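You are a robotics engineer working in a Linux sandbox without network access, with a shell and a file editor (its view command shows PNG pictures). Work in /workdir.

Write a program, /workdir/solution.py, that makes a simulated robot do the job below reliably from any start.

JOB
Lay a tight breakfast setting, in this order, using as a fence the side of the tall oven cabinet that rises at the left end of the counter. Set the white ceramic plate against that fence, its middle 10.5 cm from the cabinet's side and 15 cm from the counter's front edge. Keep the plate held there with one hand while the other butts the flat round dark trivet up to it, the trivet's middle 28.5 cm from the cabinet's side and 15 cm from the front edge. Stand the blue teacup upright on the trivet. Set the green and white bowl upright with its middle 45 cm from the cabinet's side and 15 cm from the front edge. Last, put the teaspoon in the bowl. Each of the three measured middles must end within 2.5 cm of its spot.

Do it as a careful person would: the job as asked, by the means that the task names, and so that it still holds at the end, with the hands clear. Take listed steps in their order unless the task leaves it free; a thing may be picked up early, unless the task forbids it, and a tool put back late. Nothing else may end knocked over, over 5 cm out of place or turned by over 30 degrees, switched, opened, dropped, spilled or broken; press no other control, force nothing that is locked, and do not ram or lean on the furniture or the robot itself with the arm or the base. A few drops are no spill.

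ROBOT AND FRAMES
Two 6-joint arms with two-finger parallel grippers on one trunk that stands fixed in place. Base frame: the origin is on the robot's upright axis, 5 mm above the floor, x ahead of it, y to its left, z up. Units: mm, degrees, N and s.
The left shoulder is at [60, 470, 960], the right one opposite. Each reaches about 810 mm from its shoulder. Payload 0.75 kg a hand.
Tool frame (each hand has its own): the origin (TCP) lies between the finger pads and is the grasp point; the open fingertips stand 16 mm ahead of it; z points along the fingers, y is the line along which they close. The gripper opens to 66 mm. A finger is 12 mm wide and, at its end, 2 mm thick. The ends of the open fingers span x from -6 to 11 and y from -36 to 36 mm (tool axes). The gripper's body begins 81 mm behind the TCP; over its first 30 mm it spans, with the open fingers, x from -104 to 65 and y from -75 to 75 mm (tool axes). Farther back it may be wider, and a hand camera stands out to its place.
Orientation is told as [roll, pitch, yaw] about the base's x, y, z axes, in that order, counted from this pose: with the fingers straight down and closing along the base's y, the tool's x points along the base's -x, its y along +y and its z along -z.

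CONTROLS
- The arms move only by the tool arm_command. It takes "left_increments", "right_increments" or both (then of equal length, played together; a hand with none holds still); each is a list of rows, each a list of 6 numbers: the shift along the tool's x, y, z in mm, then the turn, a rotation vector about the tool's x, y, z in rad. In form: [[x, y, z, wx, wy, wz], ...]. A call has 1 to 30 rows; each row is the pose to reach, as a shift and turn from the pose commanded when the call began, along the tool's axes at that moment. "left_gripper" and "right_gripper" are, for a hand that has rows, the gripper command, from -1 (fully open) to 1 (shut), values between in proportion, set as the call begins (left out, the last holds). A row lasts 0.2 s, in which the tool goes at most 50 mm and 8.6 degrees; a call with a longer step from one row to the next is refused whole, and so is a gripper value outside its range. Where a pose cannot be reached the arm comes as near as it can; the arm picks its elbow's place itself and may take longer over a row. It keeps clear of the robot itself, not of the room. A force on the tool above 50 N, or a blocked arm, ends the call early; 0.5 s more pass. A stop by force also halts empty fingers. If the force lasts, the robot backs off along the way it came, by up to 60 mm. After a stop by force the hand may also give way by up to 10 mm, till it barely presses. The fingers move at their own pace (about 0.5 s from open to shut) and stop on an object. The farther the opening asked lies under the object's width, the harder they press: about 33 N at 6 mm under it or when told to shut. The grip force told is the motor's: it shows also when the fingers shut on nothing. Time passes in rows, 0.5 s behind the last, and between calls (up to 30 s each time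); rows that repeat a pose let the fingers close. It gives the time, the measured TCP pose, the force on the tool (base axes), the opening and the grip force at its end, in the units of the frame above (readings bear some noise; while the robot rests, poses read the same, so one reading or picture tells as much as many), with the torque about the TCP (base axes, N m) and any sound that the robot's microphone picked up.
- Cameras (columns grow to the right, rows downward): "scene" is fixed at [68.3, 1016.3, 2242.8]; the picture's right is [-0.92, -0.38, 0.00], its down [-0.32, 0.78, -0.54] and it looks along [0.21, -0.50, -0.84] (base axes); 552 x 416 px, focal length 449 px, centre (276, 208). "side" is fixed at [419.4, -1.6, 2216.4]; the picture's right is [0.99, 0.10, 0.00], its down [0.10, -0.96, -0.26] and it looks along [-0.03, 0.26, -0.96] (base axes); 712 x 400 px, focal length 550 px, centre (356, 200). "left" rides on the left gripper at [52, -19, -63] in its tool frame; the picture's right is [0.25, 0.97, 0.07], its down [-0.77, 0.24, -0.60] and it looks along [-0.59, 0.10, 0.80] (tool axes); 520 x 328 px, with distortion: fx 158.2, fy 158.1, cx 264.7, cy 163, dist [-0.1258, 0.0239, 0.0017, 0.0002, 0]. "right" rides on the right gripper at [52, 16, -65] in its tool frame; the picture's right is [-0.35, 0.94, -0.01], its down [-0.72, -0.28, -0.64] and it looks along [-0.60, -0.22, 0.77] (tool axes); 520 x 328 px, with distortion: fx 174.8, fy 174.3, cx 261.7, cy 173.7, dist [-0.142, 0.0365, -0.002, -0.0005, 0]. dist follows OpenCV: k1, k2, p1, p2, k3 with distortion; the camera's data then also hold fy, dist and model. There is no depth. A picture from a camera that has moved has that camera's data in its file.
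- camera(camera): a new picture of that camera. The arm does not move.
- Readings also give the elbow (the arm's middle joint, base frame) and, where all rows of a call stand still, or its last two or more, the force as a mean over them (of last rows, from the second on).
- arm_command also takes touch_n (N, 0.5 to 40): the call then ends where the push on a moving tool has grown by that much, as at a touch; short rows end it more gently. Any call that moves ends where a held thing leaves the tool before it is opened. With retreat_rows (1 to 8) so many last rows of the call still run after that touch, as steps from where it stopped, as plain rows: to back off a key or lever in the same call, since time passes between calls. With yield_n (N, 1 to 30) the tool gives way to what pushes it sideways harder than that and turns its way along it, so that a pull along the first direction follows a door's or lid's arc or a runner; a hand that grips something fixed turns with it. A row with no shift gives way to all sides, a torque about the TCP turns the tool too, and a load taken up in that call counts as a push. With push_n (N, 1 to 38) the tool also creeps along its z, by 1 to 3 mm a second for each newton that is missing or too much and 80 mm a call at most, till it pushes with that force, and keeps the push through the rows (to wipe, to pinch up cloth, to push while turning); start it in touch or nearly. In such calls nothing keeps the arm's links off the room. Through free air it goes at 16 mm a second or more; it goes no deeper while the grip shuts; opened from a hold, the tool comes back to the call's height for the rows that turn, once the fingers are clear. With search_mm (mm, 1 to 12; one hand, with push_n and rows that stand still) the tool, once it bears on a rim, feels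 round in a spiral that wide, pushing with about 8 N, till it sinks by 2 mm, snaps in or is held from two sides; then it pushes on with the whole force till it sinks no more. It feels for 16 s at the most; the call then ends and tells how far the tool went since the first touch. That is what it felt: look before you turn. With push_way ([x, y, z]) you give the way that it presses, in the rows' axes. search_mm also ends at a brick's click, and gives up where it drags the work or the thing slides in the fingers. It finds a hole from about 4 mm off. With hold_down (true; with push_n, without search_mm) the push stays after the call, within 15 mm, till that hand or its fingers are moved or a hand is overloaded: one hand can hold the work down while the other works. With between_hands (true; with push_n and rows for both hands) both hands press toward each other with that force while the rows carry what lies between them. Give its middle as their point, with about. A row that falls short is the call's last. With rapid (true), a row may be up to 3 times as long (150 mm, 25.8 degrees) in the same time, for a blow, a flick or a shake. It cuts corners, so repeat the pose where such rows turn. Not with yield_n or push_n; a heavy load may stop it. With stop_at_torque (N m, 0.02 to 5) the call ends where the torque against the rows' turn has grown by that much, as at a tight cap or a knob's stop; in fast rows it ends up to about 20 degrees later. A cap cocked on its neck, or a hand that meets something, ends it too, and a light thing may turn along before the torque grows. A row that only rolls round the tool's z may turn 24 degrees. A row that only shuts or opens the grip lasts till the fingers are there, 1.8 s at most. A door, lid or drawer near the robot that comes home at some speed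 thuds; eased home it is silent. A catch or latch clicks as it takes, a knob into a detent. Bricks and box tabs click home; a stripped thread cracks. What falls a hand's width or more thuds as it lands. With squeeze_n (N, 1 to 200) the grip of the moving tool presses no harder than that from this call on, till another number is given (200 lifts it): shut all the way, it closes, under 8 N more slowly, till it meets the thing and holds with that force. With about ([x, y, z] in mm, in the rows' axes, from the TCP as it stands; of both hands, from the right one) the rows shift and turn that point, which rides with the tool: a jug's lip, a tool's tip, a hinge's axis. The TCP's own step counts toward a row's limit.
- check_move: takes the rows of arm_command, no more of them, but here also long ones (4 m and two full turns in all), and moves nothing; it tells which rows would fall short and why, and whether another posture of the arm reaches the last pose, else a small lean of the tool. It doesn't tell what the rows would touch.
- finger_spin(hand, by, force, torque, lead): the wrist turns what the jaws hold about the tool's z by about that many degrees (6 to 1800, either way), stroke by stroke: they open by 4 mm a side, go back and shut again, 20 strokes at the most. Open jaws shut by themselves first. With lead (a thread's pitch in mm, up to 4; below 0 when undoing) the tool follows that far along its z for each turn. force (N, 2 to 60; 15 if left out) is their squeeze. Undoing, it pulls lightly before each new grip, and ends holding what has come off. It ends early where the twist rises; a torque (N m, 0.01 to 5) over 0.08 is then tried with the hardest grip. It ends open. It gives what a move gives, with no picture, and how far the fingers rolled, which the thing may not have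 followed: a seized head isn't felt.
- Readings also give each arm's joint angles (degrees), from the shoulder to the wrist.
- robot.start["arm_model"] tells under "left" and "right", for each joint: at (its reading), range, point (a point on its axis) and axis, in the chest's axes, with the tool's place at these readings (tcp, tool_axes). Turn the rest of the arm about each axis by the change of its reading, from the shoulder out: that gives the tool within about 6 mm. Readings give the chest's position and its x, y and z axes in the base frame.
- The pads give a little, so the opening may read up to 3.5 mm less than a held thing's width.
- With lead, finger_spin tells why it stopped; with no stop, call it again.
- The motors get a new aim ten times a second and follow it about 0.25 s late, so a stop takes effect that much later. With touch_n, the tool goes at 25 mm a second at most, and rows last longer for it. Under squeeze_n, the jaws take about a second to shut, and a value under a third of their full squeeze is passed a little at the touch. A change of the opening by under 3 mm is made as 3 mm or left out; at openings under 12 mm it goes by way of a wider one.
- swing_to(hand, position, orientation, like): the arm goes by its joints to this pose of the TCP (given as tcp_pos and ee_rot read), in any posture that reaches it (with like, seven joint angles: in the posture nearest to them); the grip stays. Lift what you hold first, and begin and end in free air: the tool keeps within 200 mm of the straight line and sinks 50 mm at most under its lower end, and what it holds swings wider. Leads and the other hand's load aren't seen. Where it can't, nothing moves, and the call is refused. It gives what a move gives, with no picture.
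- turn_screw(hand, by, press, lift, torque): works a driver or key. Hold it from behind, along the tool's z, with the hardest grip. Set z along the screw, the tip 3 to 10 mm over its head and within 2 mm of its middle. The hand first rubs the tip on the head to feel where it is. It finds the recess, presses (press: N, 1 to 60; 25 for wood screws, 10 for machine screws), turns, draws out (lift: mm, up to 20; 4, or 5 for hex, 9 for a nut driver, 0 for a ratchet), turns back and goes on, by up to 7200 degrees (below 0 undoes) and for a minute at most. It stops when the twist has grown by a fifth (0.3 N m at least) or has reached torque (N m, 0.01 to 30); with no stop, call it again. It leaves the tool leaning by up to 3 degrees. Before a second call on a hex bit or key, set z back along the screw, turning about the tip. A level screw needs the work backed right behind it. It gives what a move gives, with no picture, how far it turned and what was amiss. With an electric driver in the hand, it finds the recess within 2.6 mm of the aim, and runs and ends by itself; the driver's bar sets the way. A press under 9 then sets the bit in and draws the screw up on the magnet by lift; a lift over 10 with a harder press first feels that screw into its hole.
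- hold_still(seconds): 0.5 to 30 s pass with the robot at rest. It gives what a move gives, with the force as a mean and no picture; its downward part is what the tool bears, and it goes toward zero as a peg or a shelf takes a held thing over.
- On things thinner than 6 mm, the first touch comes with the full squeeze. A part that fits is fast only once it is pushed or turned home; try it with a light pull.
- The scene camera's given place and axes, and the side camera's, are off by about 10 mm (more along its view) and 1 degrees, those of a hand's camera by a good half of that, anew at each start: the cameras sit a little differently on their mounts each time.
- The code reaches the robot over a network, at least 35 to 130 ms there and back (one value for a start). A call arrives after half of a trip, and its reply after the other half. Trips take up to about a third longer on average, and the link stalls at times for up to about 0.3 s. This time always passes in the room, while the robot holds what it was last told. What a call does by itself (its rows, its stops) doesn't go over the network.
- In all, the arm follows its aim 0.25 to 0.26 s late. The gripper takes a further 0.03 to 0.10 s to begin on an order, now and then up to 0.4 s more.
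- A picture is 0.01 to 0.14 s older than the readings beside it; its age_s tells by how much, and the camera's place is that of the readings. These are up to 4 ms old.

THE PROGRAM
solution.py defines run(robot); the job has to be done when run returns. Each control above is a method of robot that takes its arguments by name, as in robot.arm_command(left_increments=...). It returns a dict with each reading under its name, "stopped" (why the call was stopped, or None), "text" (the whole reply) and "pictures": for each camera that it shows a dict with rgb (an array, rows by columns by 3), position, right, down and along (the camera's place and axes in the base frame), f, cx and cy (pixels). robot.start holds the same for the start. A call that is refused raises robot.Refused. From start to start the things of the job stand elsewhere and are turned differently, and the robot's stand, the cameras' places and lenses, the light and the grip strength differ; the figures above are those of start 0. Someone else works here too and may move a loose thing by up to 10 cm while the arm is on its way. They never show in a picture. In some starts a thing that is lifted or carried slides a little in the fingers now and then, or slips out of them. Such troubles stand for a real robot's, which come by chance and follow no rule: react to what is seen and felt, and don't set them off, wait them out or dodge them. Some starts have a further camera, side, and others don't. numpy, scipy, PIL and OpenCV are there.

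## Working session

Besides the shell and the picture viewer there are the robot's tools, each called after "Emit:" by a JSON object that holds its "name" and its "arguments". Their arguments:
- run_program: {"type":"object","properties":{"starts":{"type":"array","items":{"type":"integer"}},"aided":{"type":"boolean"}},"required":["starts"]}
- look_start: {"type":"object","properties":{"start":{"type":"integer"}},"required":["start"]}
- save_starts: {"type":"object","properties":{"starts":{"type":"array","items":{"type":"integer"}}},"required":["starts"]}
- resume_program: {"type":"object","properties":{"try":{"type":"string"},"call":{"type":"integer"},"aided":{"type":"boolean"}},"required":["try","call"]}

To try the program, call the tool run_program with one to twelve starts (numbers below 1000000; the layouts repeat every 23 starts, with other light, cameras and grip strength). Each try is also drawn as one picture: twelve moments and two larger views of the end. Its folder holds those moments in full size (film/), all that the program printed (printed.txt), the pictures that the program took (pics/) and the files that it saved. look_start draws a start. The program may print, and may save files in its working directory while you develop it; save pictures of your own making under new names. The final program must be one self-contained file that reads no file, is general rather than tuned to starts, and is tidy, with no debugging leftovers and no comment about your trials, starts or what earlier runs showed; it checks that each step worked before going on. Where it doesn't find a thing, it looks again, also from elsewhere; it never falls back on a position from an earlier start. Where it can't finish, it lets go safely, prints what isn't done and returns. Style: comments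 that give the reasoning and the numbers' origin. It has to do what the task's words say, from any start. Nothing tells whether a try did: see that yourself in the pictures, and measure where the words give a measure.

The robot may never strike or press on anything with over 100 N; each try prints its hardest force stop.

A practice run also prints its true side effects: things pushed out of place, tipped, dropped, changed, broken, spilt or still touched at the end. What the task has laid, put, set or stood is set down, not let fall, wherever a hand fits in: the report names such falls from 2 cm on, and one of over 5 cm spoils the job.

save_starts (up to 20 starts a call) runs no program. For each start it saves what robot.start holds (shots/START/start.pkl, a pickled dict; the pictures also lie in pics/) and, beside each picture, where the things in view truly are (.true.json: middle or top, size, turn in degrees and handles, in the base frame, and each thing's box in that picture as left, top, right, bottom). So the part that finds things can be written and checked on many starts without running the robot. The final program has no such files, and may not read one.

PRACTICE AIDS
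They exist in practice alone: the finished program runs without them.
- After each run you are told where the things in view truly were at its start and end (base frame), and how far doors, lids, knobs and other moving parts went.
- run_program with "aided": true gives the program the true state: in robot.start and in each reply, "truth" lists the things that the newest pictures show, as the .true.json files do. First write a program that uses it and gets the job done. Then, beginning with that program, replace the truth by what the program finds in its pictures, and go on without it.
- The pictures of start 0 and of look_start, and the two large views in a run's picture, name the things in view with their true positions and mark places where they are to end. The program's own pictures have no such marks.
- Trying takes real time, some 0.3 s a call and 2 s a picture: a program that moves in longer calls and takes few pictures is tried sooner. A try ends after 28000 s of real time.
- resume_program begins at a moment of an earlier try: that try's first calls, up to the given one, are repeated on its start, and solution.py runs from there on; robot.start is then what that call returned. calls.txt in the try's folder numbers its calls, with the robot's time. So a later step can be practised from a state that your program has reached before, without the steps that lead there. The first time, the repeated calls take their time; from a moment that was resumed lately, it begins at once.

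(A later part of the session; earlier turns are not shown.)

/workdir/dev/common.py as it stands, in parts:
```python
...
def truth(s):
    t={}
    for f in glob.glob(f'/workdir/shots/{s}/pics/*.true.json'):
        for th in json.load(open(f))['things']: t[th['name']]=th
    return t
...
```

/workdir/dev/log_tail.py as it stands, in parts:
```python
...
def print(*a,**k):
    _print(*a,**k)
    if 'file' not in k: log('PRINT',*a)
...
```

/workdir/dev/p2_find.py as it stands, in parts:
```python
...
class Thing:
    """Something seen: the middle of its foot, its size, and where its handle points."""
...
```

```bash
cd /workdir/dev && cat p6_job.py; cat log_tail.py; cat mk.sh; cat sum.sh; cat t21.py; cat common.py
```

```text
# The job's measures: from the cabinet's side and from the front edge.
SPOTS = {"plate": (105, 150), "trivet": (285, 150), "bowl": (450, 150)}
# These measures leave 5 mm between the plate's rim and the trivet, which is closed up.
BUTTED = SPOTS["trivet"][0] - SPOTS["plate"][0] - 4
# How near its target a thing must be seen, in the job's order. Of the 25 mm that the job allows,
# the rest is left to errors of measurement; cup and spoon need only be well on and in.
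NEAR_ENOUGH = {"plate": 11, "trivet": 11, "cup": 25, "bowl": 14, "spoon": 50}
# The openings with which the fingers go round each thing, and free it again.
OPENINGS = {"plate": 26, "trivet": WIDE_OPEN, "cup": 32, "bowl": 36, "spoon": 30}


def on_fingertips(place, axes):
    """The tool pose that stands the fingertips' lower corner on a place."""
    return pose(place - 16 * axes[:, 2] + 6 * abs(axes[2, 0]) * UP, axes)


def lead_of(trivet):
    """How far the trivet's middle lies ahead of two open, 12 mm wide fingertips that touch its edge."""
    return np.sqrt(trivet.radius ** 2 - (WIDE_OPEN / 2) ** 2) + 5


def carried(tool, origin, target, spin):
    """Where the tool ends if what it holds goes from origin to target, turned by the matrix spin."""
    return pose(target + spin @ (tool[:3, 3] - origin), spin @ tool[:3, :3])


class Job:
    def __init__(self, robot):
        self.left, self.right = self.arms = Arm(robot, "left"), Arm(robot, "right")
        self.scene = Scene(robot, self.arms)
        self.things = self.scene.things
        self.engaged = {}  # for each hand that is down at a thing, that thing's name
        self.holder = None  # the hand that is holding the plate against the fence
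        self.shortfalls = set()

    def free_arms(self):
        return [arm for arm in self.arms if arm not in self.engaged and arm.mount_error is not None]

    def target(self, name):
        counter, things = self.scene.counter, self.things
        if name == "plate":
            return counter.at(things["plate"].radius, SPOTS["plate"][1])
        if name == "trivet":
            return things["plate"].place + BUTTED * unit(counter.at(*SPOTS["trivet"]) - things["plate"].place)
        if name == "cup":
            return things["trivet"].place + things["trivet"].height * UP
        return counter.at(*SPOTS["bowl"]) if name == "bowl" else things["bowl"].place

    def undone(self):
        """The things from the first one on that was not last seen in its place."""
        return list(itertools.dropwhile(
            lambda name: name in self.things and apart(self.things[name].place, self.target(name)) < NEAR_ENOUGH[name],
            NEAR_ENOUGH))

    def see(self, name, near, arm):
        return self.scene.seek(name, near, self.free_arms(), self.scene.look(arm))

    def close_in(self, name, plan):
        """Bring a hand up to a thing, looking on the way; gives the plan's (arm, start, end)."""
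        thing = self.things.get(name) or self.scene.seek(name, None, self.free_arms())
        hovering = None
        for _ in range(4):
            choice = plan(thing)
            if choice is None:
                self.scene.seek(name, thing.place, self.free_arms())
                raise Setback(f"no hand can get at the {name}")
            arm, start, end = choice
            hover, planned = arm.eased(backed_off(start, 90)), thing
            if arm is hovering and np.linalg.norm(difference(hover, arm.tool)) < 30:
                break
            self.scene.bring(arm, hover, self.free_arms())
            thing, hovering = self.see(name, thing.place, arm), arm
        if thing.lies_like(planned):
            arm.grip(OPENINGS[name])
            arm.settle(arm.eased(backed_off(start, 45)))
            thing = self.scene.find(name, self.scene.look(arm), thing.place)
        if thing is None or not thing.lies_like(planned):
            raise Setback(f"the {name} is no longer seen where it was")
        self.engaged[arm] = name
        return arm, shifted(start, thing.place - planned.place), end

    def take_hold(self, arm, tool):
        self.scene.misses.append(tool)  # until it has worked
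        arm.move(backed_off(tool, 22), 9)
        if np.linalg.norm(difference(backed_off(tool, 22), arm.tool)[:3]) > 14:
            raise Setback(f"the hand is held up on its way down to the {self.engaged[arm]}")
        if self.engaged[arm] == "spoon":  # pinched off the counter, where an open finger may hold the hand up
            arm.stroke(shifted(tool, (arm.opening / 2 * abs(tool[2, 1]) - 2) * UP), 9)
            arm.grip(14)
            arm.stroke(shifted(tool, -4 * UP), 9)
        else:
            arm.press(tool, 9)
        arm.grip(0, squeeze=32)
        self.check_hold(arm)
        self.scene.misses.pop()

    def check_hold(self, arm):
        if not arm.holding:
            raise Setback(f"the {self.engaged[arm]} is not between the fingers")

    def let_go(self, arm):
        """Open and draw back: along the fingers from under the plate's rim, else more upward."""
        name = self.engaged.pop(arm)
        self.holder = None if arm is self.holder else self.holder
        arm.grip(OPENINGS[name])
        arm.move(arm.eased(shifted(backed_off(arm.tool, 30), 18 * UP * (name != "plate"))), 12)
        arm.move(arm.eased(backed_off(arm.tool, 70)))
        arm.grip(WIDE_OPEN)

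    def plan_plate(self, plate):
        """Pinch the front rim, one finger under it: that leaves the plate's right side free."""
        starts, slide = [], self.target("plate") - plate.place
        for aside, tilt, roll in itertools.product((0, 15, -15, 30), (45, 40), (-90, 90)):
            toward = azimuth(self.scene.counter.back) + aside
            rim = plate.place - plate.radius * heading(toward) + (plate.height - 2) * UP
            starts.append((abs(aside) / 3 + 45 - tilt, backed_off(pose(rim, attitude(toward, tilt, roll)), 5)))
        return Planner(self.scene, "plate").choose([self.left], starts, lambda tool: [(0, shifted(tool, slide))])

    def set_plate(self):
        """Slide the plate up to the fence, and keep hold of it there."""
        arm, held, _ = self.close_in("plate", self.plan_plate)
        self.take_hold(arm, held)
        plate = self.things["plate"]
        # Stop short and measure, then press lightly on the fence.
        short, pressed = (self.scene.counter.at(plate.radius + gap, SPOTS["plate"][1]) for gap in (20, -4))
        held = shifted(held, short - plate.place)
        arm.settle(held, 14)
        self.check_hold(arm)
        arm.stroke(shifted(arm.tool, pressed - self.see("plate", short, arm).place), 5)
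        self.check_hold(arm)
        self.see("plate", pressed, arm)
        self.holder = arm

    def plan_trivet(self, trivet):
        """Push its edge with both open fingertips, between which it can't stray.

        If there is no room behind it, a short push at an angle comes first.
        """
        planner, butted = Planner(self.scene, "trivet"), self.target("trivet")
        detours = [trivet.place + 50 * heading(azimuth(butted - trivet.place) + angle) for angle in (40, -40, 75, -75)]

        def pushing(place, gap, roll):
            for aside, tilt in itertools.product((0, 9, -9, 18, -18), range(-25, 56, 5)):
                toward = azimuth(goal - trivet.place) + aside
                tips = place - (lead_of(trivet) + gap) * heading(toward)
                yield abs(aside) / 4 + abs(tilt) / 5, on_fingertips(tips, attitude(toward, tilt, roll))

        def ends(start):
            unrolled = start[:3, 1] @ np.cross(UP, goal - trivet.place) > 0
            return pushing(goal, 0, 0 if unrolled else 180)

        for goal in [butted] + [place for place in detours if planner.has_room(place)]:
            starts = [*pushing(trivet.place, 9, 0), *pushing(trivet.place, 9, 180)]
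            choice = planner.choose(self.free_arms(), starts, ends)
            if choice or goal is butted and not planner.choose(self.free_arms(), pushing(goal, 0, 0), ends):
                return choice
        return None

    def push_trivet(self, far_errors):
        """far_errors holds, for an arm that has looked there, its readings' error at the push's end."""
        arm, start, end = self.close_in("trivet", self.plan_trivet)
        way = unit(np.cross(end[:3, 1], UP))
        way *= np.sign(way @ (end[:3, 3] - start[:3, 3]))
        goal = self.scene.on_counter(apply(end, 16 * UP) + lead_of(self.things["trivet"]) * way)
        # The edge is only 10 mm high, and fingers that drag jam: feel for the counter, then keep just over it.
        arm.stroke(shifted(start, -2 * UP), 9)
        rise = (np.clip(arm.tool[2, 3] - start[2, 3], -1, 5) + 2) * UP
        start, end = shifted(start, rise), shifted(end, rise - 20 * way)
        count = int(apart(start[:3, 3], end[:3, 3]) / 50) + 1  # each stroke makes good what the last one strayed
        errors = np.linspace(arm.error, far_errors.get(arm, arm.error), count + 1)
        for share, error in zip(np.linspace(0, 1, count + 1), errors):
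            arm.error = error
            arm.stroke(nudged(start, share * difference(end, start)), 12)
        # Stop short and measure, for the trivet would slide on under the plate's rim.
        rest = goal - self.see("trivet", goal - 20 * way, arm).place
        if np.linalg.norm(rest - 20 * way) > 20:
            raise Setback("the trivet has not come along with the fingers")
        arm.press(shifted(arm.tool, rest), 5, deeper=0)
        arm.move(shifted(arm.tool, 12 * UP - 8 * way), 10)
        self.let_go(arm)
        views = self.scene.look(arm)
        self.scene.seek("trivet", goal, self.free_arms(), views)
        self.scene.recheck("plate", views)

    def butt_trivet(self):
        """Push the trivet with the free hand; only if that can't reach is the plate let go first."""
        trivet = self.things.get("trivet") or self.scene.seek("trivet", None, self.free_arms())
        choice, far_errors = self.plan_trivet(trivet), {}
        if self.holder and choice is None:
            self.shortfalls.add("holding the plate while the trivet was butted up to it: "
                                "only the hand that held the plate can reach there")
            self.let_go(self.holder)
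            choice = self.plan_trivet(trivet)
        if choice:
            arm, _, end = choice
            self.scene.bring(arm, arm.eased(backed_off(end, 70)), self.free_arms())
            self.scene.look(arm)
            far_errors[arm] = arm.error
        self.push_trivet(far_errors)

    def plan_vessel(self, name, thing):
        """Pinch the wall, one finger inside. The hand leans as the wall does, and may tip along it.

        If no hand reaches both the thing and its target, the plan ends on a free place between.
        """
        wall = {"cup": 6, "bowl": 20}[name]  # degrees from upright
        planner, target, starts = Planner(self.scene, name), self.target(name), []
        for around, tip, more in itertools.product(range(0, 360, 10), range(-60, 61, 5), (0, 12)):
            out = heading(around)
            if (thing.handle is None or out @ thing.handle < 0.6) and (abs(tip) > 30 or not more):
                rim = thing.place + (thing.radius - 2 - abs(tip) / 15) * out + thing.height * UP
                for roll in (90, -90):
                    axes = attitude(around + 180, wall + more, roll) @ turn([0, 1, 0], tip)
                    starts.append(((tip / 13) ** 2 + 2 * more, backed_off(pose(rim, axes), -5)))
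        stops = [(0, target)] + [(100 + apart(place, target) / 5, place) for place in planner.free_places()
                                 if apart(place, target) < 220 and apart(place, thing.place) > 60]

        def ends(tool):
            for (dislike, place), yaw in itertools.product(stops, range(-90, 91, 15)):
                yield dislike + abs(yaw) / 10, carried(tool, thing.place, place, turn(UP, yaw))

        return planner.choose(self.free_arms(), starts, ends)

    def plan_spoon(self, spoon):
        """Pinch the handle; lay the head on the bowl's floor and the handle on its rim.

        A far spoon takes a leaning grip, which may not fit into the bowl. Then the plan ends on
        the counter instead, near enough for an upright grip.
        """
        bowl, planner, starts = self.things["bowl"], Planner(self.scene, "spoon"), []
        for toward, tilt, side, along in itertools.product(range(0, 360, 20), range(0, 56, 5), (1, -1), (0, 20)):
            z = attitude(toward, tilt)[:, 2]
            y = side * unit(np.cross(z, spoon.handle))
            if (tilt or not toward) and abs(y[2]) < 0.6:
                # Where one fingertip is higher, it could pass over the handle: the lower one shall sweep it in.
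                tips = spoon.place + along * spoon.handle + 8 * y[2] * flat(y)
                tool = on_fingertips(tips, np.column_stack([np.cross(y, z), y, z]))
                starts.append((tilt / 4 + 40 * abs(y[2]) + 100 * y[2] ** 2 + along / 2, tool))
        head = spoon.place - spoon.radius * spoon.handle + 8 * UP
        stops = [place for place in planner.free_places()
                 if apart(place, bowl.place) < 260 and apart(place, spoon.place) > 60]

        def ends(tool):
            for yaw, slope, roll in itertools.product(range(-180, 180, 15), (32, 26), (0, 20, -20)):
                out = turn(UP, yaw) @ spoon.handle
                spin = turn(np.cross(out, UP), slope) @ turn(out, roll) @ turn(UP, yaw)
                rim = bowl.place + (bowl.radius - 2) * out + (bowl.height + 9) * UP
                chord = 2 * (bowl.radius - 4) * np.cos(np.radians(slope))
                dislike = abs(yaw) / 30 + (32 - slope) / 2 + abs(roll) / 2
                yield dislike, carried(tool, head, rim - chord * spin @ spoon.handle, spin)
            for place in stops:
                yield 60 + self.scene.counter.measure(place)[1] / 10, shifted(tool, place - spoon.place)

        return planner.choose(self.free_arms(), starts, ends)

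    def carry(self, name):
        """Pick up the cup, the bowl or the spoon, and set it down where the plan ends."""
        plan = self.plan_spoon if name == "spoon" else lambda thing: self.plan_vessel(name, thing)
        arm, start, end = self.close_in(name, plan)
        goal = apply(end @ np.linalg.inv(start), self.things[name].place)
        self.take_hold(arm, start)
        bend = EASY_BEND if name == "spoon" else LOADED_BEND
        if name != "spoon" and not arm.reaches(start, bend):  # slide it nearer before lifting it
            start = arm.eased(start, bend, lean=0)
            arm.stroke(start, 9)
        # It goes no higher than it must, so that it can't fall far: just over what it is bound for,
        # even if it hangs askew in the pinch.
        base = {"cup": "trivet", "spoon": "bowl"}.get(name) if end[2, 3] > start[2, 3] + 1 else None
        level = start[2, 3] + {None: 24, "trivet": 42, "bowl": self.things["bowl"].height + 45}[base]
        over_start, over_end = (arm.eased(shifted(tool, (level - tool[2, 3]) * UP), bend) for tool in (start, end))
        try:
            arm.settle(over_start, 12)
            self.check_hold(arm)
            arm.settle(over_end, 20)
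            if base:
                planned = self.things[base]
                self.scene.recheck(base, self.scene.look(arm))
                if self.things[base] is not planned:
                    raise Setback(f"the {base} is no longer where it was")
            self.check_hold(arm)
        except (Setback, Trouble):
            if arm.holding:
                arm.settle(over_start, 20)
                arm.lower(start)
            raise
        arm.lower(end)
        self.let_go(arm)
        self.see(name, goal, arm)

    def inspect(self):
        """Look at the whole setting once more."""
        views = self.scene.look_at(self.target("trivet"), self.free_arms())
        for name in NEAR_ENOUGH:
            if not self.scene.recheck(name, views):
                views = self.scene.look_at(self.scene.on_counter(self.things[name].place), self.free_arms())
                if not self.scene.recheck(name, views):
                    self.shortfalls.add(f"making sure at the end that the {name} is still in its place")

    def recover(self):
        """Take off any hand that a setback left at a thing, and see where that thing is now."""
        for arm, name in list(self.engaged.items()):
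            if arm is not self.holder:
                near = self.scene.on_counter(arm.tool[:3, 3])
                self.let_go(arm)
                self.see(name, near, arm)

    def step(self, name):
        if self.holder and name != "trivet":
            self.let_go(self.holder)
        if name == "plate":
            self.set_plate()
        elif name == "trivet":
            self.butt_trivet()
        else:
            self.carry(name)

    def work(self):
        """Always take the first step whose thing isn't seen in its place."""
        self.scene.survey()
        for _ in range(18):  # five steps, and a dozen to spare for detours and setbacks
            try:
                self.recover()
                if not self.undone():
                    self.inspect()
                if not self.undone():
                    return
                self.step(self.undone()[0])
            except Setback as setback:
                print(f"Setback: {setback}.")

    def stand_clear(self):
        for arm in (self.right, self.left):
            if arm in self.engaged:
                self.let_go(arm)
            self.scene.park(arm)


def run(robot):
    job = Job(robot)
    for part in (job.work, job.stand_clear):
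        try:
            part()
        except (Setback, Trouble, robot.Refused) as problem:
            print(f"Giving up: {problem}.")
    missing = sorted(job.shortfalls) + [f"putting the {name} in its place" for name in job.undone()]
    print("Not done: " + "; ".join(missing) + "." if missing else "The setting is laid.")


import pickle, time, traceback
np.set_printoptions(precision=1,suppress=True,linewidth=220)
LOG=open('log.txt','w');REC=[];TRUTH={};NAMES={'plate':'side plate','trivet':'round trivet','cup':'teacup','bowl':'cereal bowl','spoon':'teaspoon','jar':'honey jar'}
def log(*a,**k): print(*a,**k,file=LOG,flush=True)
def tframe():
    c=TRUTH['back counter']; k=c['size'][0]/600; U=heading(c['yaw']);V=np.cross(UP,U)
    return Counter(np.array(c['top'])-340*k*U-250*k*V,U,V)
def tr(n):
    t=TRUTH.get(NAMES[n])
    if not t: return ''
    C=tframe();c=np.array(t['centre'],float)
    if n=='cup': c=c-13*unit(flat(np.array(t['handles'][0])-c))
    return f"TRUE {C.measure(c)[:2].round()} z{np.array(t['foot_top_z'])-C.corner[2]} tilt {t['tilt']} yaw {t['yaw']}"
class Spy:
    def __init__(s,r):
        s.r=r;s.start=r.start;s.Refused=r.Refused;s.n=0;s.upd(r.start)
        if globals().get('NOSIDE') and int(r.start['left_tcp_pos'][2]*10)%2:log('PRINT noside'); s.start['pictures'].pop('side',None)
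    def upd(s,r):
        t=r.get('truth')
        if t:
            for x in (t['things'] if isinstance(t,dict) else t): TRUTH[x['name']]=x
        if 'left_tcp_pos' in r: s.last=r
        return r
    def __getattr__(s,n):
        def f(**k): s.n+=1;return s.upd(getattr(s.r,n)(**k))
        return f
def wrap(cls,name,after):
    f=getattr(cls,name)
    def g(self,*a,**k):
        try: r=f(self,*a,**k)
        except Exception as e: log('  !!',name,repr(e)[:300]);raise
        after(self,r,*a,**k);return r
    setattr(cls,name,g)
SC=[];JOB=[]
wrap(Job,'__init__',lambda s,r,*a:JOB.append(s))
def uvh(T): return (SC[0].counter.measure(T[:3,3]) if SC and SC[0].counter else T[:3,3]).round()
wrap(Scene,'__init__',lambda s,r,*a:SC.append(s))
wrap(Arm,'stroke',lambda s,r,goal,*a,**k:log(f'   #{s.robot.n} mv',s.name[0],uvh(goal),'miss',difference(s.tool,goal),'J',np.round(s.robot.last[s.name+'_joint angles']).astype(int),'o',s.opening,'sag',s.sag))
wrap(Arm,'grip',lambda s,r,*a,**k:log(f'   #{s.robot.n} grip',s.name[0],a,k,s.opening,uvh(s.tool)))
wrap(SpeckleMap,'locate',lambda s,r,v:log('  locate',v.name,v.count,v.error))
def _found(s,r,name,views,near=None,reach=125,lifted=0.):
    t=DEBUG['found'];log('  find',name,'OK' if r else 'NO',f'{t.score:.2f} r{t.radius}',s.counter.measure(t.place).round(),'' if t.handle is None else round(azimuth(t.handle)),tr(name),*['HELD '+tr(n) for n in JOB[0].engaged.values() if n in('cup','spoon')])
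    REC.append(dict(name=name,views=[v.__dict__ for v in views],near=near,reach=reach,lifted=lifted,z=s.map.z,counter=s.counter.__dict__,truth=dict(TRUTH),found=t.__dict__))
wrap(Scene,'find',_found)
wrap(Planner,'choose',lambda s,r,*a,**k:log('  plan',f"{DEBUG['cost']:.0f}",*((r[0].name,*[(uvh(p),r[0].split(p)[3:].round()) for p in r[1:]]) if r else ())))
_print=print
def print(*a,**k):
    _print(*a,**k)
    if 'file' not in k: log('PRINT',*a)
_run=run
def run(robot):
    t0=time.process_time()
    try: _run(Spy(robot))
    except Exception: log(traceback.format_exc());raise
    finally:
        log('cpu',time.process_time()-t0,*[n+' '+tr(n) for n in list(NAMES)[:5]],sep='\n')
        for r in REC:
            for v in r['views']: v['rgb']=v['rgb'].astype(np.uint8)
        pickle.dump(REC,open('rec.pkl','wb'))
        if SC: cv2.imwrite('bare.png',(SC[0].map.bare*200+SC[0].vacated*55).astype(np.uint8)[::-1,::-1])
cd /workdir/dev; cat p[0-9]_*.py log_tail.py > ../solution.py; [ -n "$1" ] && echo "NOSIDE=1" >> ../solution.py; python3 -m py_compile ../solution.py
cd /workdir/runs; for d in $1_*; do echo "== $d"; grep -h "PRINT\|Error" $d/log.txt | cut -c7-110 | uniq -c; tail -6 $d/log.txt | sed 's/TRUE//; s/ yaw.*//' | tr -s ' ' | tr '\n' '|'; echo; done; date
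from common import *
import time,sys,types
G=lib();globals().update(G)
def fake(s,err=0):
    t=truth(s);t={**truth(s+23 if s<17 else s),**t};O,U,V,z,k=frame(t)
    job=Job(types.SimpleNamespace(start=load(s)));S=job.scene;S.counter=Counter(np.r_[O,z],np.r_[U,0],np.r_[V,0]);S.map.z=z
    rng=np.random.default_rng(s)
    for a in S.arms:a.mount_error=0;a.error=err*rng.normal(size=6)*[3,3,3,2.5,2.5,2.5]
    P=lambda n:np.r_[t[n]['centre'][:2],z];h=unit(flat(np.array(t['teacup']['handles'][0])-P('teacup')))
    S.things.update(plate=Thing(P('side plate'),99,20,1),trivet=Thing(P('round trivet'),75,9,1),cup=Thing(P('teacup')-13*h,42,62,1,h),bowl=Thing(P('cereal bowl'),t['cereal bowl']['size'][0]/2-1,t['cereal bowl']['size'][2],1),spoon=Thing(P('teaspoon'),t['teaspoon']['size'][0]/2,14,1,-heading(t['teaspoon']['yaw'])))
    uv=S.counter.measure(AHEAD.points(z));S.map.bare=(uv[...,1]<440)&(uv[...,0]<1000)
    for n in('honey jar','canister','tissue box','lid'):
        if n in t:S.map.bare&=np.hypot(AHEAD.x-P(n)[0],AHEAD.y-P(n)[1])>t[n]['size'][0]/2+5
    return job
def desc(c):
    if not c: return 'NONE'
    a,s,e=c;f=lambda T:f"{np.degrees(np.arccos(-T[2,2])):.0f}/{a.split(T)[6]-a.joints(T)[0]:.0f}"
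    return f"{a.name[0]} c{DEBUG['cost']:.0f} {f(s)}>{f(e)}"
if __name__=='__main__':
  for s in range(23):
    t0=time.time();j=fake(s,int(sys.argv[1]));T=j.things;out=[desc(j.plan_plate(T['plate']))]
    T['plate'].place=j.scene.counter.at(97,150);j.engaged[j.left]='plate';c=j.plan_trivet(T['trivet']);j.engaged.clear()
    out.append(desc(c or j.plan_trivet(T['trivet'])));T['trivet'].place=j.scene.counter.at(274,150)
    for n in('cup','bowl','spoon'):
        o=''
        for k in range(3):
            c=j.plan_spoon(T[n]) if n=='spoon' else j.plan_vessel(n,T[n]);o+=desc(c)+' '
            if not c: break
            T[n].place=apply(c[2]@np.linalg.inv(c[1]),T[n].place)
            if apart(T[n].place,j.target(n))<NEAR_ENOUGH[n]: break
            o+=str(j.scene.counter.measure(T[n].place)[:2].round())
        out.append(o);T[n].place=j.target(n)
    print(s,*out,f'{time.time()-t0:.0f}s',sep=' | ')
import pickle, json, glob, numpy as np, cv2
def load(s): return pickle.load(open(f'/workdir/shots/{s}/start.pkl','rb'))
def truth(s):
    t={}
    for f in glob.glob(f'/workdir/shots/{s}/pics/*.true.json'):
        for th in json.load(open(f))['things']: t[th['name']]=th
    return t
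def sheet(ims, cols, name, scale=1):
    h=max(i.shape[0] for i in ims); w=max(i.shape[1] for i in ims)
    rows=(len(ims)+cols-1)//cols
    S=np.zeros((rows*h,cols*w,3),np.uint8)
    for k,i in enumerate(ims):
        if i.ndim==2: i=np.dstack([i]*3)
        S[k//cols*h:k//cols*h+i.shape[0],k%cols*w:k%cols*w+i.shape[1]]=i
    if scale!=1: S=cv2.resize(S,None,fx=scale,fy=scale,interpolation=cv2.INTER_AREA if scale<1 else cv2.INTER_CUBIC)
    cv2.imwrite(name,S[:,:,::-1])
def frame(t):
    c=t['back counter']; k=c['size'][0]/600; a=np.radians(c['yaw'])
    U=np.array([np.cos(a),np.sin(a)]);V=np.array([-U[1],U[0]])
    O=np.array(c['top'][:2])-340*k*U-250*k*V
    return O,U,V,c['top'][2],k
def lib(*files):
    g={}
    for f in files or sorted(glob.glob('/workdir/dev/p[0-9]_*.py')): exec(compile(open(f).read(),f,'exec'),g)
    return g
def surveys():
    for f in sorted(glob.glob('/workdir/runs/00[67]_*/log.pkl')):
        s=int(f.split('start')[1].split('/')[0]);yield s,pickle.load(open(f,'rb'))
np.set_printoptions(precision=1,suppress=True,linewidth=200)
def mkviews(G,L):
    R=G['Rotation']
    def mk(c,p,r): return G['View'](c,p,G['pose'](r[c+'_tcp_pos'],R.from_euler('xyz',r[c+'_ee_rot'],degrees=True).as_matrix()@G['FINGERS_DOWN']) if c in('left','right') else None)
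    vs=[mk(c,p,r) for tag,c,p,r in L]
    for h in('left','right'):
        e=G['mount_error']([v for v in vs if v.name==h])
        for v in vs:
            if v.name==h and e is not None: v.mount=G['shifted'](v.mount,e);v.correct(v.error)
    return [v for v,l in list(zip(vs,L))[4:] if l[0]=='look' or not v.on_hand]
def regviews(G):
    reg={s:(z,p) for s,z,p in pickle.load(open('/workdir/dev/reg.pkl','rb'))}
    for s,L in surveys():
        z,P=reg[s];views=mkviews(G,L)
        for v,(p,w) in zip(views,P): v.correct(p);v.white=w
        yield s,z,views
def show(v,P):
    c,seen=v.colours(P);return (np.clip(np.exp(c)-12,0,255)*seen[...,None]).astype(np.uint8)
def recs(G,d):
    R=pickle.load(open(f'/workdir/runs/{d}/rec.pkl','rb'))
    for r in R:
        vs=[]
        for x in r['views']:
            v=G['View'].__new__(G['View']);v.__dict__.update(x);v.rgb=v.rgb.astype(np.float32);vs.append(v)
        r['views']=vs;r['counter']=G['Counter'](**r['counter'])
    return R
```

```bash
cd /workdir/dev && python3 - <<'E'
s=open('t21.py').read()
s=s.replace("    uv=S.counter","    if 'honey jar' in t: S.things['jar']=Thing(P('honey jar'),34,t['honey jar']['size'][2],1)\n    uv=S.counter")
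open('t21.py','w').write(s)
E
python3 -c "
from common import *
t=truth(3)
for n,x in t.items(): print(n,x.get('size'),x.get('centre'))
"
(timeout 550 python3 t21.py 0 > t21_0.txt 2>&1 &) ; timeout 550 python3 t21.py 1 > t21_1.txt 2>&1; cat t21_0.txt; cat t21_1.txt
```

```text
side plate [200.0, 197.0, 20.0] [462.0, 35.0, 917.0]
back counter [600.0, 440.0] None
round trivet [150.0, 150.0, 10.0] [397.0, -148.0, 911.0]
teacup [112.0, 86.0, 62.0] [624.0, -58.0, 938.0]
cereal bowl [153.0, 151.0, 70.0] [351.0, -408.0, 941.0]
teaspoon [143.0, 29.0, 14.0] [588.0, -182.0, 914.0]
microwave stop button None [362.0, 562.0, 1233.0]
microwave door None [398.0, 828.0, 1300.0]
oven temperature dial None [340.0, 471.0, 935.0]
lid [76.0, 76.0, 15.0] [655.0, -375.0, 1032.0]
0 | l c31 40/-30>40/-97 | l c16 0/-62>0/-100 | l c2 8/20>8/-6  | l c5 20/32>20/-8  | l c20 30/70>2/7  | 2s
1 | l c10 45/-29>45/-51 | r c22 0/39>45/34 | r c79 62/-18>62/-28  | r c5 21/-2>21/-35  | r c34 45/74>19/12  | 2s
2 | l c11 45/-22>45/-38 | r c18 0/40>25/31 | r c24 45/34>45/5  | r c10 20/-12>20/3  | r c28 10/-28>31/-3  | 3s
3 | l c10 45/-26>45/-45 | r c17 0/34>25/25 | r c23 45/-17>45/-39  | r c10 21/12>21/-7  | r c69 15/23>41/8  | 4s
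4 | l c10 45/-17>45/-30 | r c21 10/46>30/40 | r c26 50/20>50/-1  | r c4 20/-1>20/-29  | r c82 25/3>25/6 [700. 100.]r c5 5/5>27/-4  | 4s
5 | l c29 40/106>40/49 | l c17 0/-66>5/-102 | l c19 26/-53>26/-81  | l c5 20/31>20/-13  | l c7 10/11>22/-4  | 2s
6 | l c16 45/-17>45/-46 | r c22 0/18>50/16 | l c35 55/29>55/-29  | r c12 20/41>20/37  | r c41 15/111>40/122  | 3s
7 | l c11 45/-32>45/-64 | r c25 0/38>50/20 | l c24 45/22>45/25  | r c14 21/73>21/43  | r c123 35/3>35/-6 [700. 100.]r c32 10/0>33/-56  | 6s
8 | l c12 45/-43>45/-69 | r c23 0/31>50/28 | r c159 55/13>55/-7 [420. 150.]l c23 45/17>45/3  | r c13 25/40>25/20  | r c87 35/-3>35/-6 [700. 100.]r c23 5/-2>31/-44  | 6s
9 | l c11 45/-21>45/-38 | r c24 10/42>45/39 | r c46 60/41>60/19  | r c5 21/-6>21/-35  | r c48 40/-52>26/-42  | 2s
10 | l c11 45/-16>45/-28 | r c18 10/40>15/31 | r c30 55/-9>55/-29  | r c8 20/-11>20/-10  | r c27 10/-28>31/-15  | 2s
11 | l c10 45/-25>45/-47 | r c21 15/31>30/28 | l c30 50/25>50/35  | r c11 22/17>22/1  | r c40 15/89>31/80  | 2s
12 | l c11 45/-24>45/-38 | r c12 0/39>0/22 | r c13 31/-18>31/-41  | r c6 20/-8>20/-29  | r c10 10/-36>22/-48  | 2s
13 | l c11 45/-22>45/-39 | r c29 15/31>45/39 | r c45 60/8>60/-17  | r c13 20/54>20/37  | r c48 15/-104>36/-119  | 3s
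14 | l c21 45/-17>45/-64 | l c15 0/-60>0/-88 | l c8 21/10>21/-10  | l c4 20/37>20/10  | l c94 40/-2>40/16 [620. 100.]l c10 0/12>26/-9  | 3s
15 | l c11 45/-18>45/-30 | r c21 15/44>25/38 | r c31 55/-16>55/-39  | r c4 20/2>20/-27  | r c124 30/118>42/100  | 2s
16 | l c23 45/-2>45/-69 | l c14 0/-50>0/-84 | l c5 12/-2>12/-9  | l c5 21/42>21/7  | l c49 20/-58>27/-13  | 2s
17 | l c28 40/-25>40/-92 | l c15 0/-61>0/-98 | l c3 8/11>8/-23  | l c4 20/29>20/-7  | l c27 30/32>2/2  | 2s
18 | l c11 45/-34>45/-58 | r c21 0/34>45/29 | r c54 60/47>60/22  | r c12 21/58>21/27  | r c99 30/156>56/110  | 3s
19 | l c11 45/-22>45/-40 | r c21 5/46>35/36 | r c29 55/-4>55/-32  | r c10 22/-6>22/2  | r c63 45/8>14/1  | 2s
20 | l c10 45/-36>45/-61 | r c21 0/33>40/28 | r c51 60/8>60/-14  | r c12 25/26>25/8  | r c39 20/65>28/75  | 2s
21 | l c10 45/-26>45/-47 | r c20 0/37>40/31 | r c36 60/16>60/13  | r c12 25/24>25/6  | r c31 15/60>25/87  | 3s
22 | l c11 45/-24>45/-41 | r c18 10/35>20/28 | r c21 40/29>40/6  | r c5 20/3>20/-29  | r c58 25/59>30/17  | 2s
```

```bash
cd /workdir/dev && sleep 20; cat t21_0.txt; python3 -c "
from common import *
for s in range(0,40):
  t=truth(s);print(s,[n for n in t if n in('honey jar','lid','canister','tissue box','snack jar')])
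" | head -40; cat t34.py; ls /workdir/runs
```

```text
0 | l c32 40/-30>40/-97 | l c15 0/-62>0/-100 | l c2 8/20>8/-6  | l c5 20/32>20/-8  | l c20 30/70>2/7  | 2s
1 | l c10 45/-29>45/-51 | r c22 0/39>45/34 | r c66 60/-27>60/-16  | r c5 21/-2>21/-35  | r c33 45/74>19/12  | 2s
2 | l c11 45/-22>45/-38 | r c17 0/40>25/31 | r c25 45/47>45/17  | r c10 22/-21>22/-6  | r c36 10/-30>33/-4  | 3s
3 | l c10 45/-26>45/-45 | r c15 0/34>15/24 | r c19 40/-16>40/-37  | r c8 20/-10>20/-12  | r c52 10/22>36/8  | 3s
4 | l c11 45/-17>45/-30 | r c21 10/46>30/40 | r c26 50/8>50/-14  | r c4 20/-1>20/-29  | r c76 15/2>41/-5  | 3s
5 | l c29 45/108>45/47 | l c17 0/-66>5/-102 | l c18 26/-53>26/-81  | l c5 20/31>20/-13  | l c7 10/11>22/-4  | 2s
6 | l c16 45/-17>45/-46 | r c22 0/18>50/16 | l c33 55/-19>55/-36  | r c12 25/23>25/19  | r c41 15/111>40/122  | 3s
7 | l c11 45/-32>45/-64 | r c26 0/38>50/8 | l c21 45/10>45/11  | r c15 22/78>22/46  | r c123 40/4>40/-6 [700. 100.]r c41 15/3>34/-70  | 6s
8 | l c13 45/-43>45/-69 | r c22 0/31>45/27 | r c159 55/13>55/-7 [420. 150.]l c18 40/17>40/2  | r c13 22/-10>22/25  | r c87 35/-3>35/-6 [700. 100.]r c22 5/-3>30/-44  | 5s
9 | l c11 45/-21>45/-38 | r c24 10/42>45/39 | r c47 60/41>60/19  | r c5 21/-6>21/-35  | r c44 35/-50>25/-56  | 2s
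10 | l c11 45/-16>45/-28 | r c17 10/40>15/31 | r c30 55/13>55/-7  | r c9 21/-1>21/-15  | r c26 10/-28>31/-15  | 2s
11 | l c11 45/-25>45/-47 | r c23 15/31>40/29 | l c27 50/25>50/35  | r c12 22/29>22/12  | r c52 20/88>34/97  | 2s
12 | l c10 45/-24>45/-38 | r c12 0/39>0/22 | r c13 31/-6>31/-29  | r c6 21/-17>21/-38  | r c9 10/-36>22/-48  | 2s
13 | l c10 45/-22>45/-39 | r c29 15/31>45/39 | r c48 60/8>60/-17  | r c13 25/36>25/19  | r c49 15/-104>36/-119  | 3s
14 | l c22 45/-17>45/-64 | l c15 0/-60>0/-88 | l c7 21/21>21/2  | l c5 20/37>20/10  | l c91 35/-2>35/15 [620. 100.]l c8 5/12>27/-8  | 3s
15 | l c11 45/-18>45/-30 | r c21 15/44>25/38 | r c29 55/6>55/-17  | r c4 20/2>20/-27  | r c117 30/118>42/100  | 2s
16 | l c22 45/-2>45/-69 | l c14 0/-50>0/-84 | l c5 12/-2>12/-9  | l c5 20/44>20/8  | l c56 25/-56>28/-8  | 2s
17 | l c32 40/-25>40/-92 | l c15 0/-61>0/-98 | l c3 8/13>8/-14  | l c5 20/29>20/-7  | l c28 30/32>2/2  | 2s
18 | l c10 45/-34>45/-58 | r c20 0/34>40/28 | r c38 60/47>60/22  | r c11 25/9>25/1  | r c100 30/156>56/127  | 4s
19 | l c10 45/-22>45/-40 | r c21 5/46>35/36 | r c29 50/-4>50/-31  | r c10 21/-17>21/7  | r c64 45/8>14/1  | 2s
20 | l c10 45/-36>45/-61 | r c20 0/33>40/28 | r c41 60/8>60/-14  | r c11 25/0>25/3  | r c36 20/65>28/58  | 2s
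21 | l c10 45/-26>45/-47 | r c19 0/37>35/30 | r c33 60/29>60/6  | r c11 21/32>21/14  | r c29 10/59>29/84  | 2s
22 | l c11 45/-24>45/-41 | r c19 10/35>20/28 | r c22 45/-15>45/-38  | r c5 20/3>20/-29  | r c65 25/59>30/17  | 2s
0 ['tissue box']
1 []
2 ['tissue box']
3 ['lid']
4 []
5 []
6 ['lid', 'tissue box', 'honey jar']
7 ['tissue box', 'lid']
8 ['lid', 'tissue box']
9 []
10 ['tissue box']
11 ['tissue box', 'lid']
12 ['tissue box', 'lid', 'honey jar']
13 ['tissue box']
14 []
15 ['lid']
16 []
17 ['lid', 'honey jar']
18 ['lid', 'honey jar', 'tissue box']
19 ['lid', 'honey jar', 'tissue box']
20 ['tissue box']
21 ['tissue box']
22 ['lid']
23 ['tissue box']
24 []
25 ['tissue box']
26 ['lid', 'tissue box']
27 []
28 []
29 ['tissue box', 'lid', 'snack jar', 'honey jar']
30 ['lid']
31 ['lid', 'tissue box']
32 ['lid']
33 []
34 []
35 ['tissue box', 'lid', 'honey jar']
36 ['tissue box']
37 []
38 ['lid']
39 ['lid']
from common import *
import sys
G=lib();globals().update(G)
ims=[]
for a in sys.argv[1:]:
    d,ks=a.split(':');R=[r for r in recs(G,d) if r['name']=='spoon']
    for k in map(int,ks.split(',')):
        r=R[k];c=np.array(r['truth']['teaspoon']['centre']);g=Grid.around(c,125,1.0)
        vs=sorted(r['views'],key=lambda v:v.grain(c))[:3]
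        for v in vs: ims.append(show(v,g.points(r['z']+6))[::-1,::-1].copy())
        ims+= [ims[-1]*0]*(3-len(vs))
sheet(ims,6,'o.png')
003_start33
004_start4
005_start13
006_start0
006_start19
006_start33
007_start11
007_start13
007_start14
007_start16
007_start18
007_start2
007_start35
007_start4
007_start5
007_start6
007_start7
007_start8
008_start36
009_start1
009_start7
010_start1
010_start7
011_start0
012_start0
012_start1
012_start7
013_start10
013_start7
014_start1
014_start12
014_start16
014_start2
015_start12
015_start15
015_start18
015_start3
015_start4
015_start5
015_start7
015_start8
016_start11
016_start12
016_start15
016_start18
016_start3
016_start4
017_start15
017_start3
017_start4
018_start1
018_start12
018_start15
018_start18
018_start6
018_start8
019_start12
020_start15
021_start15
022_start15
```

```bash
cd /workdir/dev && sh mk.sh && cp -r /workdir/dev/p[0-9]_*.py /tmp/ && mkdir -p bak23 && cp p[0-9]_*.py bak23/
```

```text
(no output)
```

Emit:
{"name": "run_program", "arguments": {"starts": [15,4,18,3,11,7], "aided": true}}

```text
start 15: the program ran to its end; ended at 359 s after 228 calls; force stops 0; side effects: none; picture: runs/023_start15/film.png
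truly, at the start (base frame, mm): side plate middle [488.0, 36.0, 915.0], turned -86.0 degrees; back counter top [590.0, 3.0, 905.0], turned -86.0 degrees; round trivet middle [451.0, -154.0, 910.0], turned -86.0 degrees; teacup middle [665.0, -52.0, 936.0], turned 71.0 degrees; cereal bowl middle [441.0, -348.0, 939.0], turned 81.0 degrees; teaspoon middle [681.0, -201.0, 912.0], turned 140.0 degrees; oven temperature dial middle [300.0, 448.0, 933.0], turned to 0.0 degrees (shut 0.0, open 280.0); microwave timer dial middle [301.0, 512.0, 1306.0], turned to 0.0 degrees (shut 0.0, open 300.0); microwave door middle [303.0, 810.0, 1299.0], turned to 0.0 degrees (shut 0.0, open 95.0); oven light button middle [264.0, 1054.0, 919.0], slid to -0.0 (shut 0.0, open 2.0); lid middle [688.0, -368.0, 1016.0], turned -62.0 degrees
truly, at the end (base frame, mm): side plate middle [471.0, 239.0, 915.0], turned -86.0 degrees; back counter top [590.0, 3.0, 905.0], turned -86.0 degrees; round trivet middle [486.0, 63.0, 910.0], turned -84.0 degrees; teacup middle [488.0, 78.0, 946.0], turned 78.0 degrees; cereal bowl middle [494.0, -112.0, 939.0], turned 80.0 degrees; teaspoon middle [506.0, -134.0, 951.0], turned 122.0 degrees; oven temperature dial middle [300.0, 448.0, 933.0], turned to 0.0 degrees (shut 0.0, open 280.0); microwave timer dial middle [301.0, 512.0, 1306.0], turned to 0.0 degrees (shut 0.0, open 300.0)
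truly, parts that move: oven temperature dial turns from 0 (shut) to 280 (open) degrees: 0 at the start, 0 to 0 on the way, 0 at the end; microwave timer dial turns from 0 (shut) to 300 (open) degrees: 0 at the start, 0 to 0 on the way, 0 at the end; microwave door turns from 0 (shut) to 95 (open) degrees: 0 at the start, 0 to 0 on the way, 0 at the end; oven light button slides from 0 (shut) to 2 (open) mm: -0 at the start, -0 to -0 on the way, -0 at the end; second back drawer slides from 0 (shut) to 380 (open) mm: 0 at the start, 0 to 0 on the way, 0 at the end; first back drawer slides from 0 (shut) to 380 (open) mm: 63.9 at the start, 63.9 to 63.9 on the way, 63.9 at the end; microwave start button slides from 0 (shut) to 2 (open) mm: -0 at the start, -0 to -0 on the way, -0 at the end
The setting is laid.

start 4: the program ran to its end; ended at 393 s after 271 calls; force stops 0; side effects: none; picture: runs/023_start4/film.png
truly, at the start (base frame, mm): side plate middle [490.0, 63.0, 918.0], turned -84.0 degrees; back counter top [594.0, 34.0, 908.0], turned -84.0 degrees; round trivet middle [461.0, -129.0, 913.0], turned -84.0 degrees; teacup middle [611.0, -80.0, 939.0], turned -104.0 degrees; cereal bowl middle [477.0, -329.0, 940.0], turned -81.0 degrees; teaspoon middle [657.0, -257.0, 915.0], turned -158.0 degrees; oven temperature dial middle [288.0, 468.0, 936.0], turned to 0.0 degrees (shut 0.0, open 280.0)
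truly, at the end (base frame, mm): side plate middle [468.0, 266.0, 918.0], turned -85.0 degrees; back counter top [594.0, 34.0, 908.0], turned -84.0 degrees; round trivet middle [487.0, 88.0, 913.0], turned -83.0 degrees; teacup middle [499.0, 77.0, 949.0], turned -81.0 degrees; cereal bowl middle [508.0, -83.0, 940.0], turned -81.0 degrees; teaspoon middle [523.0, -63.0, 952.0], turned -144.0 degrees; oven temperature dial middle [288.0, 468.0, 936.0], turned to 0.0 degrees (shut 0.0, open 280.0)
truly, parts that move: oven temperature dial turns from 0 (shut) to 280 (open) degrees: 0 at the start, 0 to 0 on the way, 0 at the end; second back drawer slides from 0 (shut) to 380 (open) mm: 0 at the start, 0 to 0 on the way, 0 at the end; first back drawer slides from 0 (shut) to 380 (open) mm: 0 at the start, 0 to 0 on the way, 0 at the end; microwave timer dial turns from 0 (shut) to 300 (open) degrees: 0 at the start, 0 to 0 on the way, 0 at the end
The setting is laid.

start 18: the program ran to its end; ended at 575 s after 364 calls; force stops 0; side effects: none; picture: runs/023_start18/film.png
truly, at the start (base frame, mm): side plate middle [514.0, 91.0, 918.0], turned -94.0 degrees; back counter top [611.0, 43.0, 908.0], turned -94.0 degrees; round trivet middle [451.0, -93.0, 913.0], turned -94.0 degrees; teacup middle [623.0, -109.0, 939.0], turned -101.0 degrees; cereal bowl middle [434.0, -379.0, 944.0], turned 173.0 degrees; teaspoon middle [621.0, -246.0, 916.0], turned -178.0 degrees; oven temperature dial middle [388.0, 526.0, 936.0], turned to 0.0 degrees (shut 0.0, open 280.0); lid middle [640.0, -332.0, 1034.0], turned -61.0 degrees; honey jar middle [640.0, -332.0, 973.0], turned -61.0 degrees; tissue box middle [458.0, -547.0, 984.0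], turned -94.0 degrees
truly, at the end (base frame, mm): side plate middle [526.0, 295.0, 918.0], turned -95.0 degrees; back counter top [611.0, 43.0, 908.0], turned -94.0 degrees; round trivet middle [517.0, 121.0, 913.0], turned -90.0 degrees; teacup middle [526.0, 113.0, 949.0], turned -78.0 degrees; cereal bowl middle [502.0, -53.0, 944.0], turned 179.0 degrees; teaspoon middle [523.0, -36.0, 957.0], turned -145.0 degrees; oven temperature dial middle [388.0, 526.0, 936.0], turned to 0.0 degrees (shut 0.0, open 280.0)
truly, parts that move: oven temperature dial turns from 0 (shut) to 280 (open) degrees: 0 at the start, 0 to 0 on the way, 0 at the end; second back drawer slides from 0 (shut) to 380 (open) mm: 0 at the start, 0 to 0 on the way, 0 at the end; first back drawer slides from 0 (shut) to 380 (open) mm: 0 at the start, 0 to 0 on the way, 0 at the end; microwave timer dial turns from 0 (shut) to 300 (open) degrees: 0 at the start, 0 to 0 on the way, 0 at the end
Setback: the bowl is no longer where it was.
The setting is laid.

start 3: the program ran to its end; ended at 396 s after 270 calls; force stops 0; side effects: none; picture: runs/023_start3/film.png
truly, at the start (base frame, mm): side plate middle [462.0, 35.0, 917.0], turned -95.0 degrees; back counter top [559.0, -13.0, 907.0], turned -95.0 degrees; round trivet middle [397.0, -148.0, 911.0], turned -95.0 degrees; teacup middle [624.0, -58.0, 938.0], turned 58.0 degrees; cereal bowl middle [351.0, -408.0, 941.0], turned 77.0 degrees; teaspoon middle [588.0, -182.0, 914.0], turned -130.0 degrees; microwave stop button middle [362.0, 562.0, 1233.0], slid to -0.0 (shut 0.0, open 2.0); microwave door middle [398.0, 828.0, 1300.0], turned to 0.0 degrees (shut 0.0, open 95.0); oven temperature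 dial middle [340.0, 471.0, 935.0], turned to 0.0 degrees (shut 0.0, open 280.0); lid middle [655.0, -375.0, 1032.0], turned -35.0 degrees
truly, at the end (base frame, mm): side plate middle [482.0, 239.0, 917.0], turned -96.0 degrees; back counter top [559.0, -13.0, 907.0], turned -95.0 degrees; round trivet middle [468.0, 63.0, 911.0], turned -93.0 degrees; teacup middle [474.0, 74.0, 948.0], turned 65.0 degrees; cereal bowl middle [447.0, -123.0, 941.0], turned 79.0 degrees; teaspoon middle [462.0, -101.0, 954.0], turned -123.0 degrees; oven temperature dial middle [340.0, 471.0, 935.0], turned to 0.0 degrees (shut 0.0, open 280.0)
truly, parts that move: microwave stop button slides from 0 (shut) to 2 (open) mm: -0 at the start, -0 to -0 on the way, -0 at the end; microwave door turns from 0 (shut) to 95 (open) degrees: 0 at the start, 0 to 0 on the way, 0 at the end; oven temperature dial turns from 0 (shut) to 280 (open) degrees: 0 at the start, 0 to 0 on the way, 0 at the end; second back drawer slides from 0 (shut) to 380 (open) mm: 0 at the start, 0 to 0 on the way, 0 at the end; first back drawer slides from 0 (shut) to 380 (open) mm: 68.8 at the start, 68.8 to 68.8 on the way, 68.8 at the end; microwave timer dial turns from 0 (shut) to 300 (open) degrees: 0 at the start, 0 to 0 on the way, 0 at the end
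Setback: the bowl is no longer where it was.
The setting is laid.

start 11: the program ran to its end; ended at 649 s after 524 calls; force stops 0; side effects: none; picture: runs/023_start11/film.png
truly, at the start (base frame, mm): side plate middle [471.0, 124.0, 922.0], turned -89.0 degrees; back counter top [572.0, 86.0, 912.0], turned -89.0 degrees; round trivet middle [424.0, -64.0, 917.0], turned -89.0 degrees; teacup middle [658.0, 88.0, 943.0], turned -139.0 degrees; cereal bowl middle [459.0, -251.0, 948.0], turned 178.0 degrees; teaspoon middle [622.0, -191.0, 920.0], turned 116.0 degrees; tissue box middle [479.0, -474.0, 989.0], turned -79.0 degrees; lid middle [720.0, -259.0, 1038.0], turned -42.0 degrees
truly, at the end (base frame, mm): side plate middle [470.0, 329.0, 922.0], turned -89.0 degrees; back counter top [572.0, 86.0, 912.0], turned -89.0 degrees; round trivet middle [474.0, 146.0, 917.0], turned -96.0 degrees; teacup middle [475.0, 128.0, 953.0], turned -127.0 degrees; cereal bowl middle [475.0, -26.0, 948.0], turned 179.0 degrees; teaspoon middle [600.0, -137.0, 920.0], turned 105.0 degrees; oven temperature dial middle [306.0, 546.0, 940.0], turned to 0.0 degrees (shut 0.0, open 280.0); microwave timer dial middle [310.0, 609.0, 1313.0], turned to 0.0 degrees (shut 0.0, open 300.0); tissue box middle [479.0, -474.0, 989.0], turned -79.0 degrees
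truly, parts that move: oven temperature dial turns from 0 (shut) to 280 (open) degrees: 0 at the start, 0 to 0 on the way, 0 at the end; microwave timer dial turns from 0 (shut) to 300 (open) degrees: 0 at the start, 0 to 0 on the way, 0 at the end; second back drawer slides from 0 (shut) to 380 (open) mm: 46.7 at the start, 46.7 to 46.7 on the way, 46.7 at the end; first back drawer slides from 0 (shut) to 380 (open) mm: 0 at the start, 0 to 0 on the way, 0 at the end
Setback: the trivet has not come along with the fingers.
Setback: the spoon is no longer seen where it was.
Setback: the spoon is not between the fingers.
Setback: the spoon is no longer seen where it was.
Setback: the spoon is no longer seen where it was.
Setback: the spoon is no longer seen where it was.
Setback: the spoon is no longer seen where it was.
Setback: the spoon is no longer seen where it was.
Setback: the spoon is no longer seen where it was.
Not done: putting the spoon in its place.

start 7: the program ran to its end; ended at 437 s after 307 calls; force stops 0; side effects: none; picture: runs/023_start7/film.png
truly, at the start (base frame, mm): side plate middle [487.0, 180.0, 929.0], turned -90.0 degrees; back counter top [587.0, 140.0, 920.0], turned -90.0 degrees; round trivet middle [450.0, -32.0, 924.0], turned 90.0 degrees; teacup middle [657.0, 112.0, 950.0], turned -113.0 degrees; cereal bowl middle [460.0, -291.0, 954.0], turned -16.0 degrees; teaspoon middle [647.0, -167.0, 927.0], turned -150.0 degrees; tissue box middle [514.0, -450.0, 978.0], turned -81.0 degrees; lid middle [667.0, -260.0, 1047.0], turned -73.0 degrees
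truly, at the end (base frame, mm): side plate middle [487.0, 378.0, 929.0], turned -93.0 degrees; back counter top [587.0, 140.0, 920.0], turned -90.0 degrees; round trivet middle [484.0, 194.0, 924.0], turned 82.0 degrees; teacup middle [481.0, 175.0, 960.0], turned -103.0 degrees; cereal bowl middle [490.0, 40.0, 954.0], turned 23.0 degrees; teaspoon middle [476.0, 63.0, 967.0], turned -60.0 degrees; tissue box middle [514.0, -450.0, 978.0], turned -81.0 degrees; oven temperature dial middle [329.0, 605.0, 947.0], turned to 0.0 degrees (shut 0.0, open 280.0)
truly, parts that move: oven temperature dial turns from 0 (shut) to 280 (open) degrees: 0 at the start, 0 to 0 on the way, 0 at the end; second back drawer slides from 0 (shut) to 380 (open) mm: 0 at the start, 0 to 0 on the way, 0 at the end; first back drawer slides from 0 (shut) to 380 (open) mm: 30.2 at the start, 30.2 to 30.2 on the way, 30.2 at the end
Setback: the trivet has not come along with the fingers.
The setting is laid.
```

```bash
cd /workdir/dev && sh sum.sh 023
```

```text
== 023_start11
      1 Setback: the trivet has not come along with the fingers.
      1 Setback: the spoon is no longer seen where it was.
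      1 Setback: the spoon is not between the fingers.
      6 Setback: the spoon is no longer seen where it was.
      1 Not done: putting the spoon in its place.
141.720469565|plate [ 95. 152.] z[ 0. 20.] tilt 0|trivet [278. 153.] z[-1. 11.] tilt 0|cup [286. 162.] z[10. 72.] tilt 0|bowl [450. 151.] z[ 0. 72.] tilt 0|spoon [563. 274.] z[-3. 19.] tilt 13|
== 023_start15
      1 The setting is laid.
60.130086317|plate [ 96. 148.] z[ 0. 20.] tilt 0|trivet [273. 150.] z[-1. 11.] tilt 0|cup [271. 150.] z[10. 72.] tilt 0|bowl [448. 146.] z[ 0. 67.] tilt 0|spoon [471. 157.] z[ 0. 92.] tilt 36|
== 023_start18
      1 Setback: the bowl is no longer where it was.
      1 The setting is laid.
96.434261325|plate [ 95. 148.] z[ 0. 20.] tilt 0|trivet [269. 151.] z[-1. 11.] tilt 0|cup [264. 157.] z[10. 72.] tilt 0|bowl [443. 148.] z[ 0. 72.] tilt 0|spoon [425. 168.] z[ 1. 98.] tilt 34|
== 023_start3
      1 Setback: the bowl is no longer where it was.
      1 The setting is laid.
73.74981526399999|plate [ 96. 151.] z[ 0. 20.] tilt 0|trivet [272. 153.] z[-2. 10.] tilt 0|cup [273. 153.] z[10. 72.] tilt 0|bowl [459. 148.] z[ 0. 69.] tilt 0|spoon [436. 161.] z[ 0. 94.] tilt 34|
== 023_start4
      1 The setting is laid.
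70.847747703|plate [ 96. 149.] z[ 0. 20.] tilt 0|trivet [275. 149.] z[-1. 11.] tilt 0|cup [274. 159.] z[10. 72.] tilt 0|bowl [447. 152.] z[ 0. 64.] tilt 0|spoon [429. 169.] z[ 0. 89.] tilt 36|
== 023_start7
      1 Setback: the trivet has not come along with the fingers.
      1 The setting is laid.
81.43337494400001|plate [102. 150.] z[-1. 19.] tilt 0|trivet [286. 147.] z[-2. 10.] tilt 0|cup [292. 147.] z[ 9. 72.] tilt 0|bowl [440. 153.] z[ 0. 68.] tilt 0|spoon [417. 139.] z[ 1. 92.] tilt 34|
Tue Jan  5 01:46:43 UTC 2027
```

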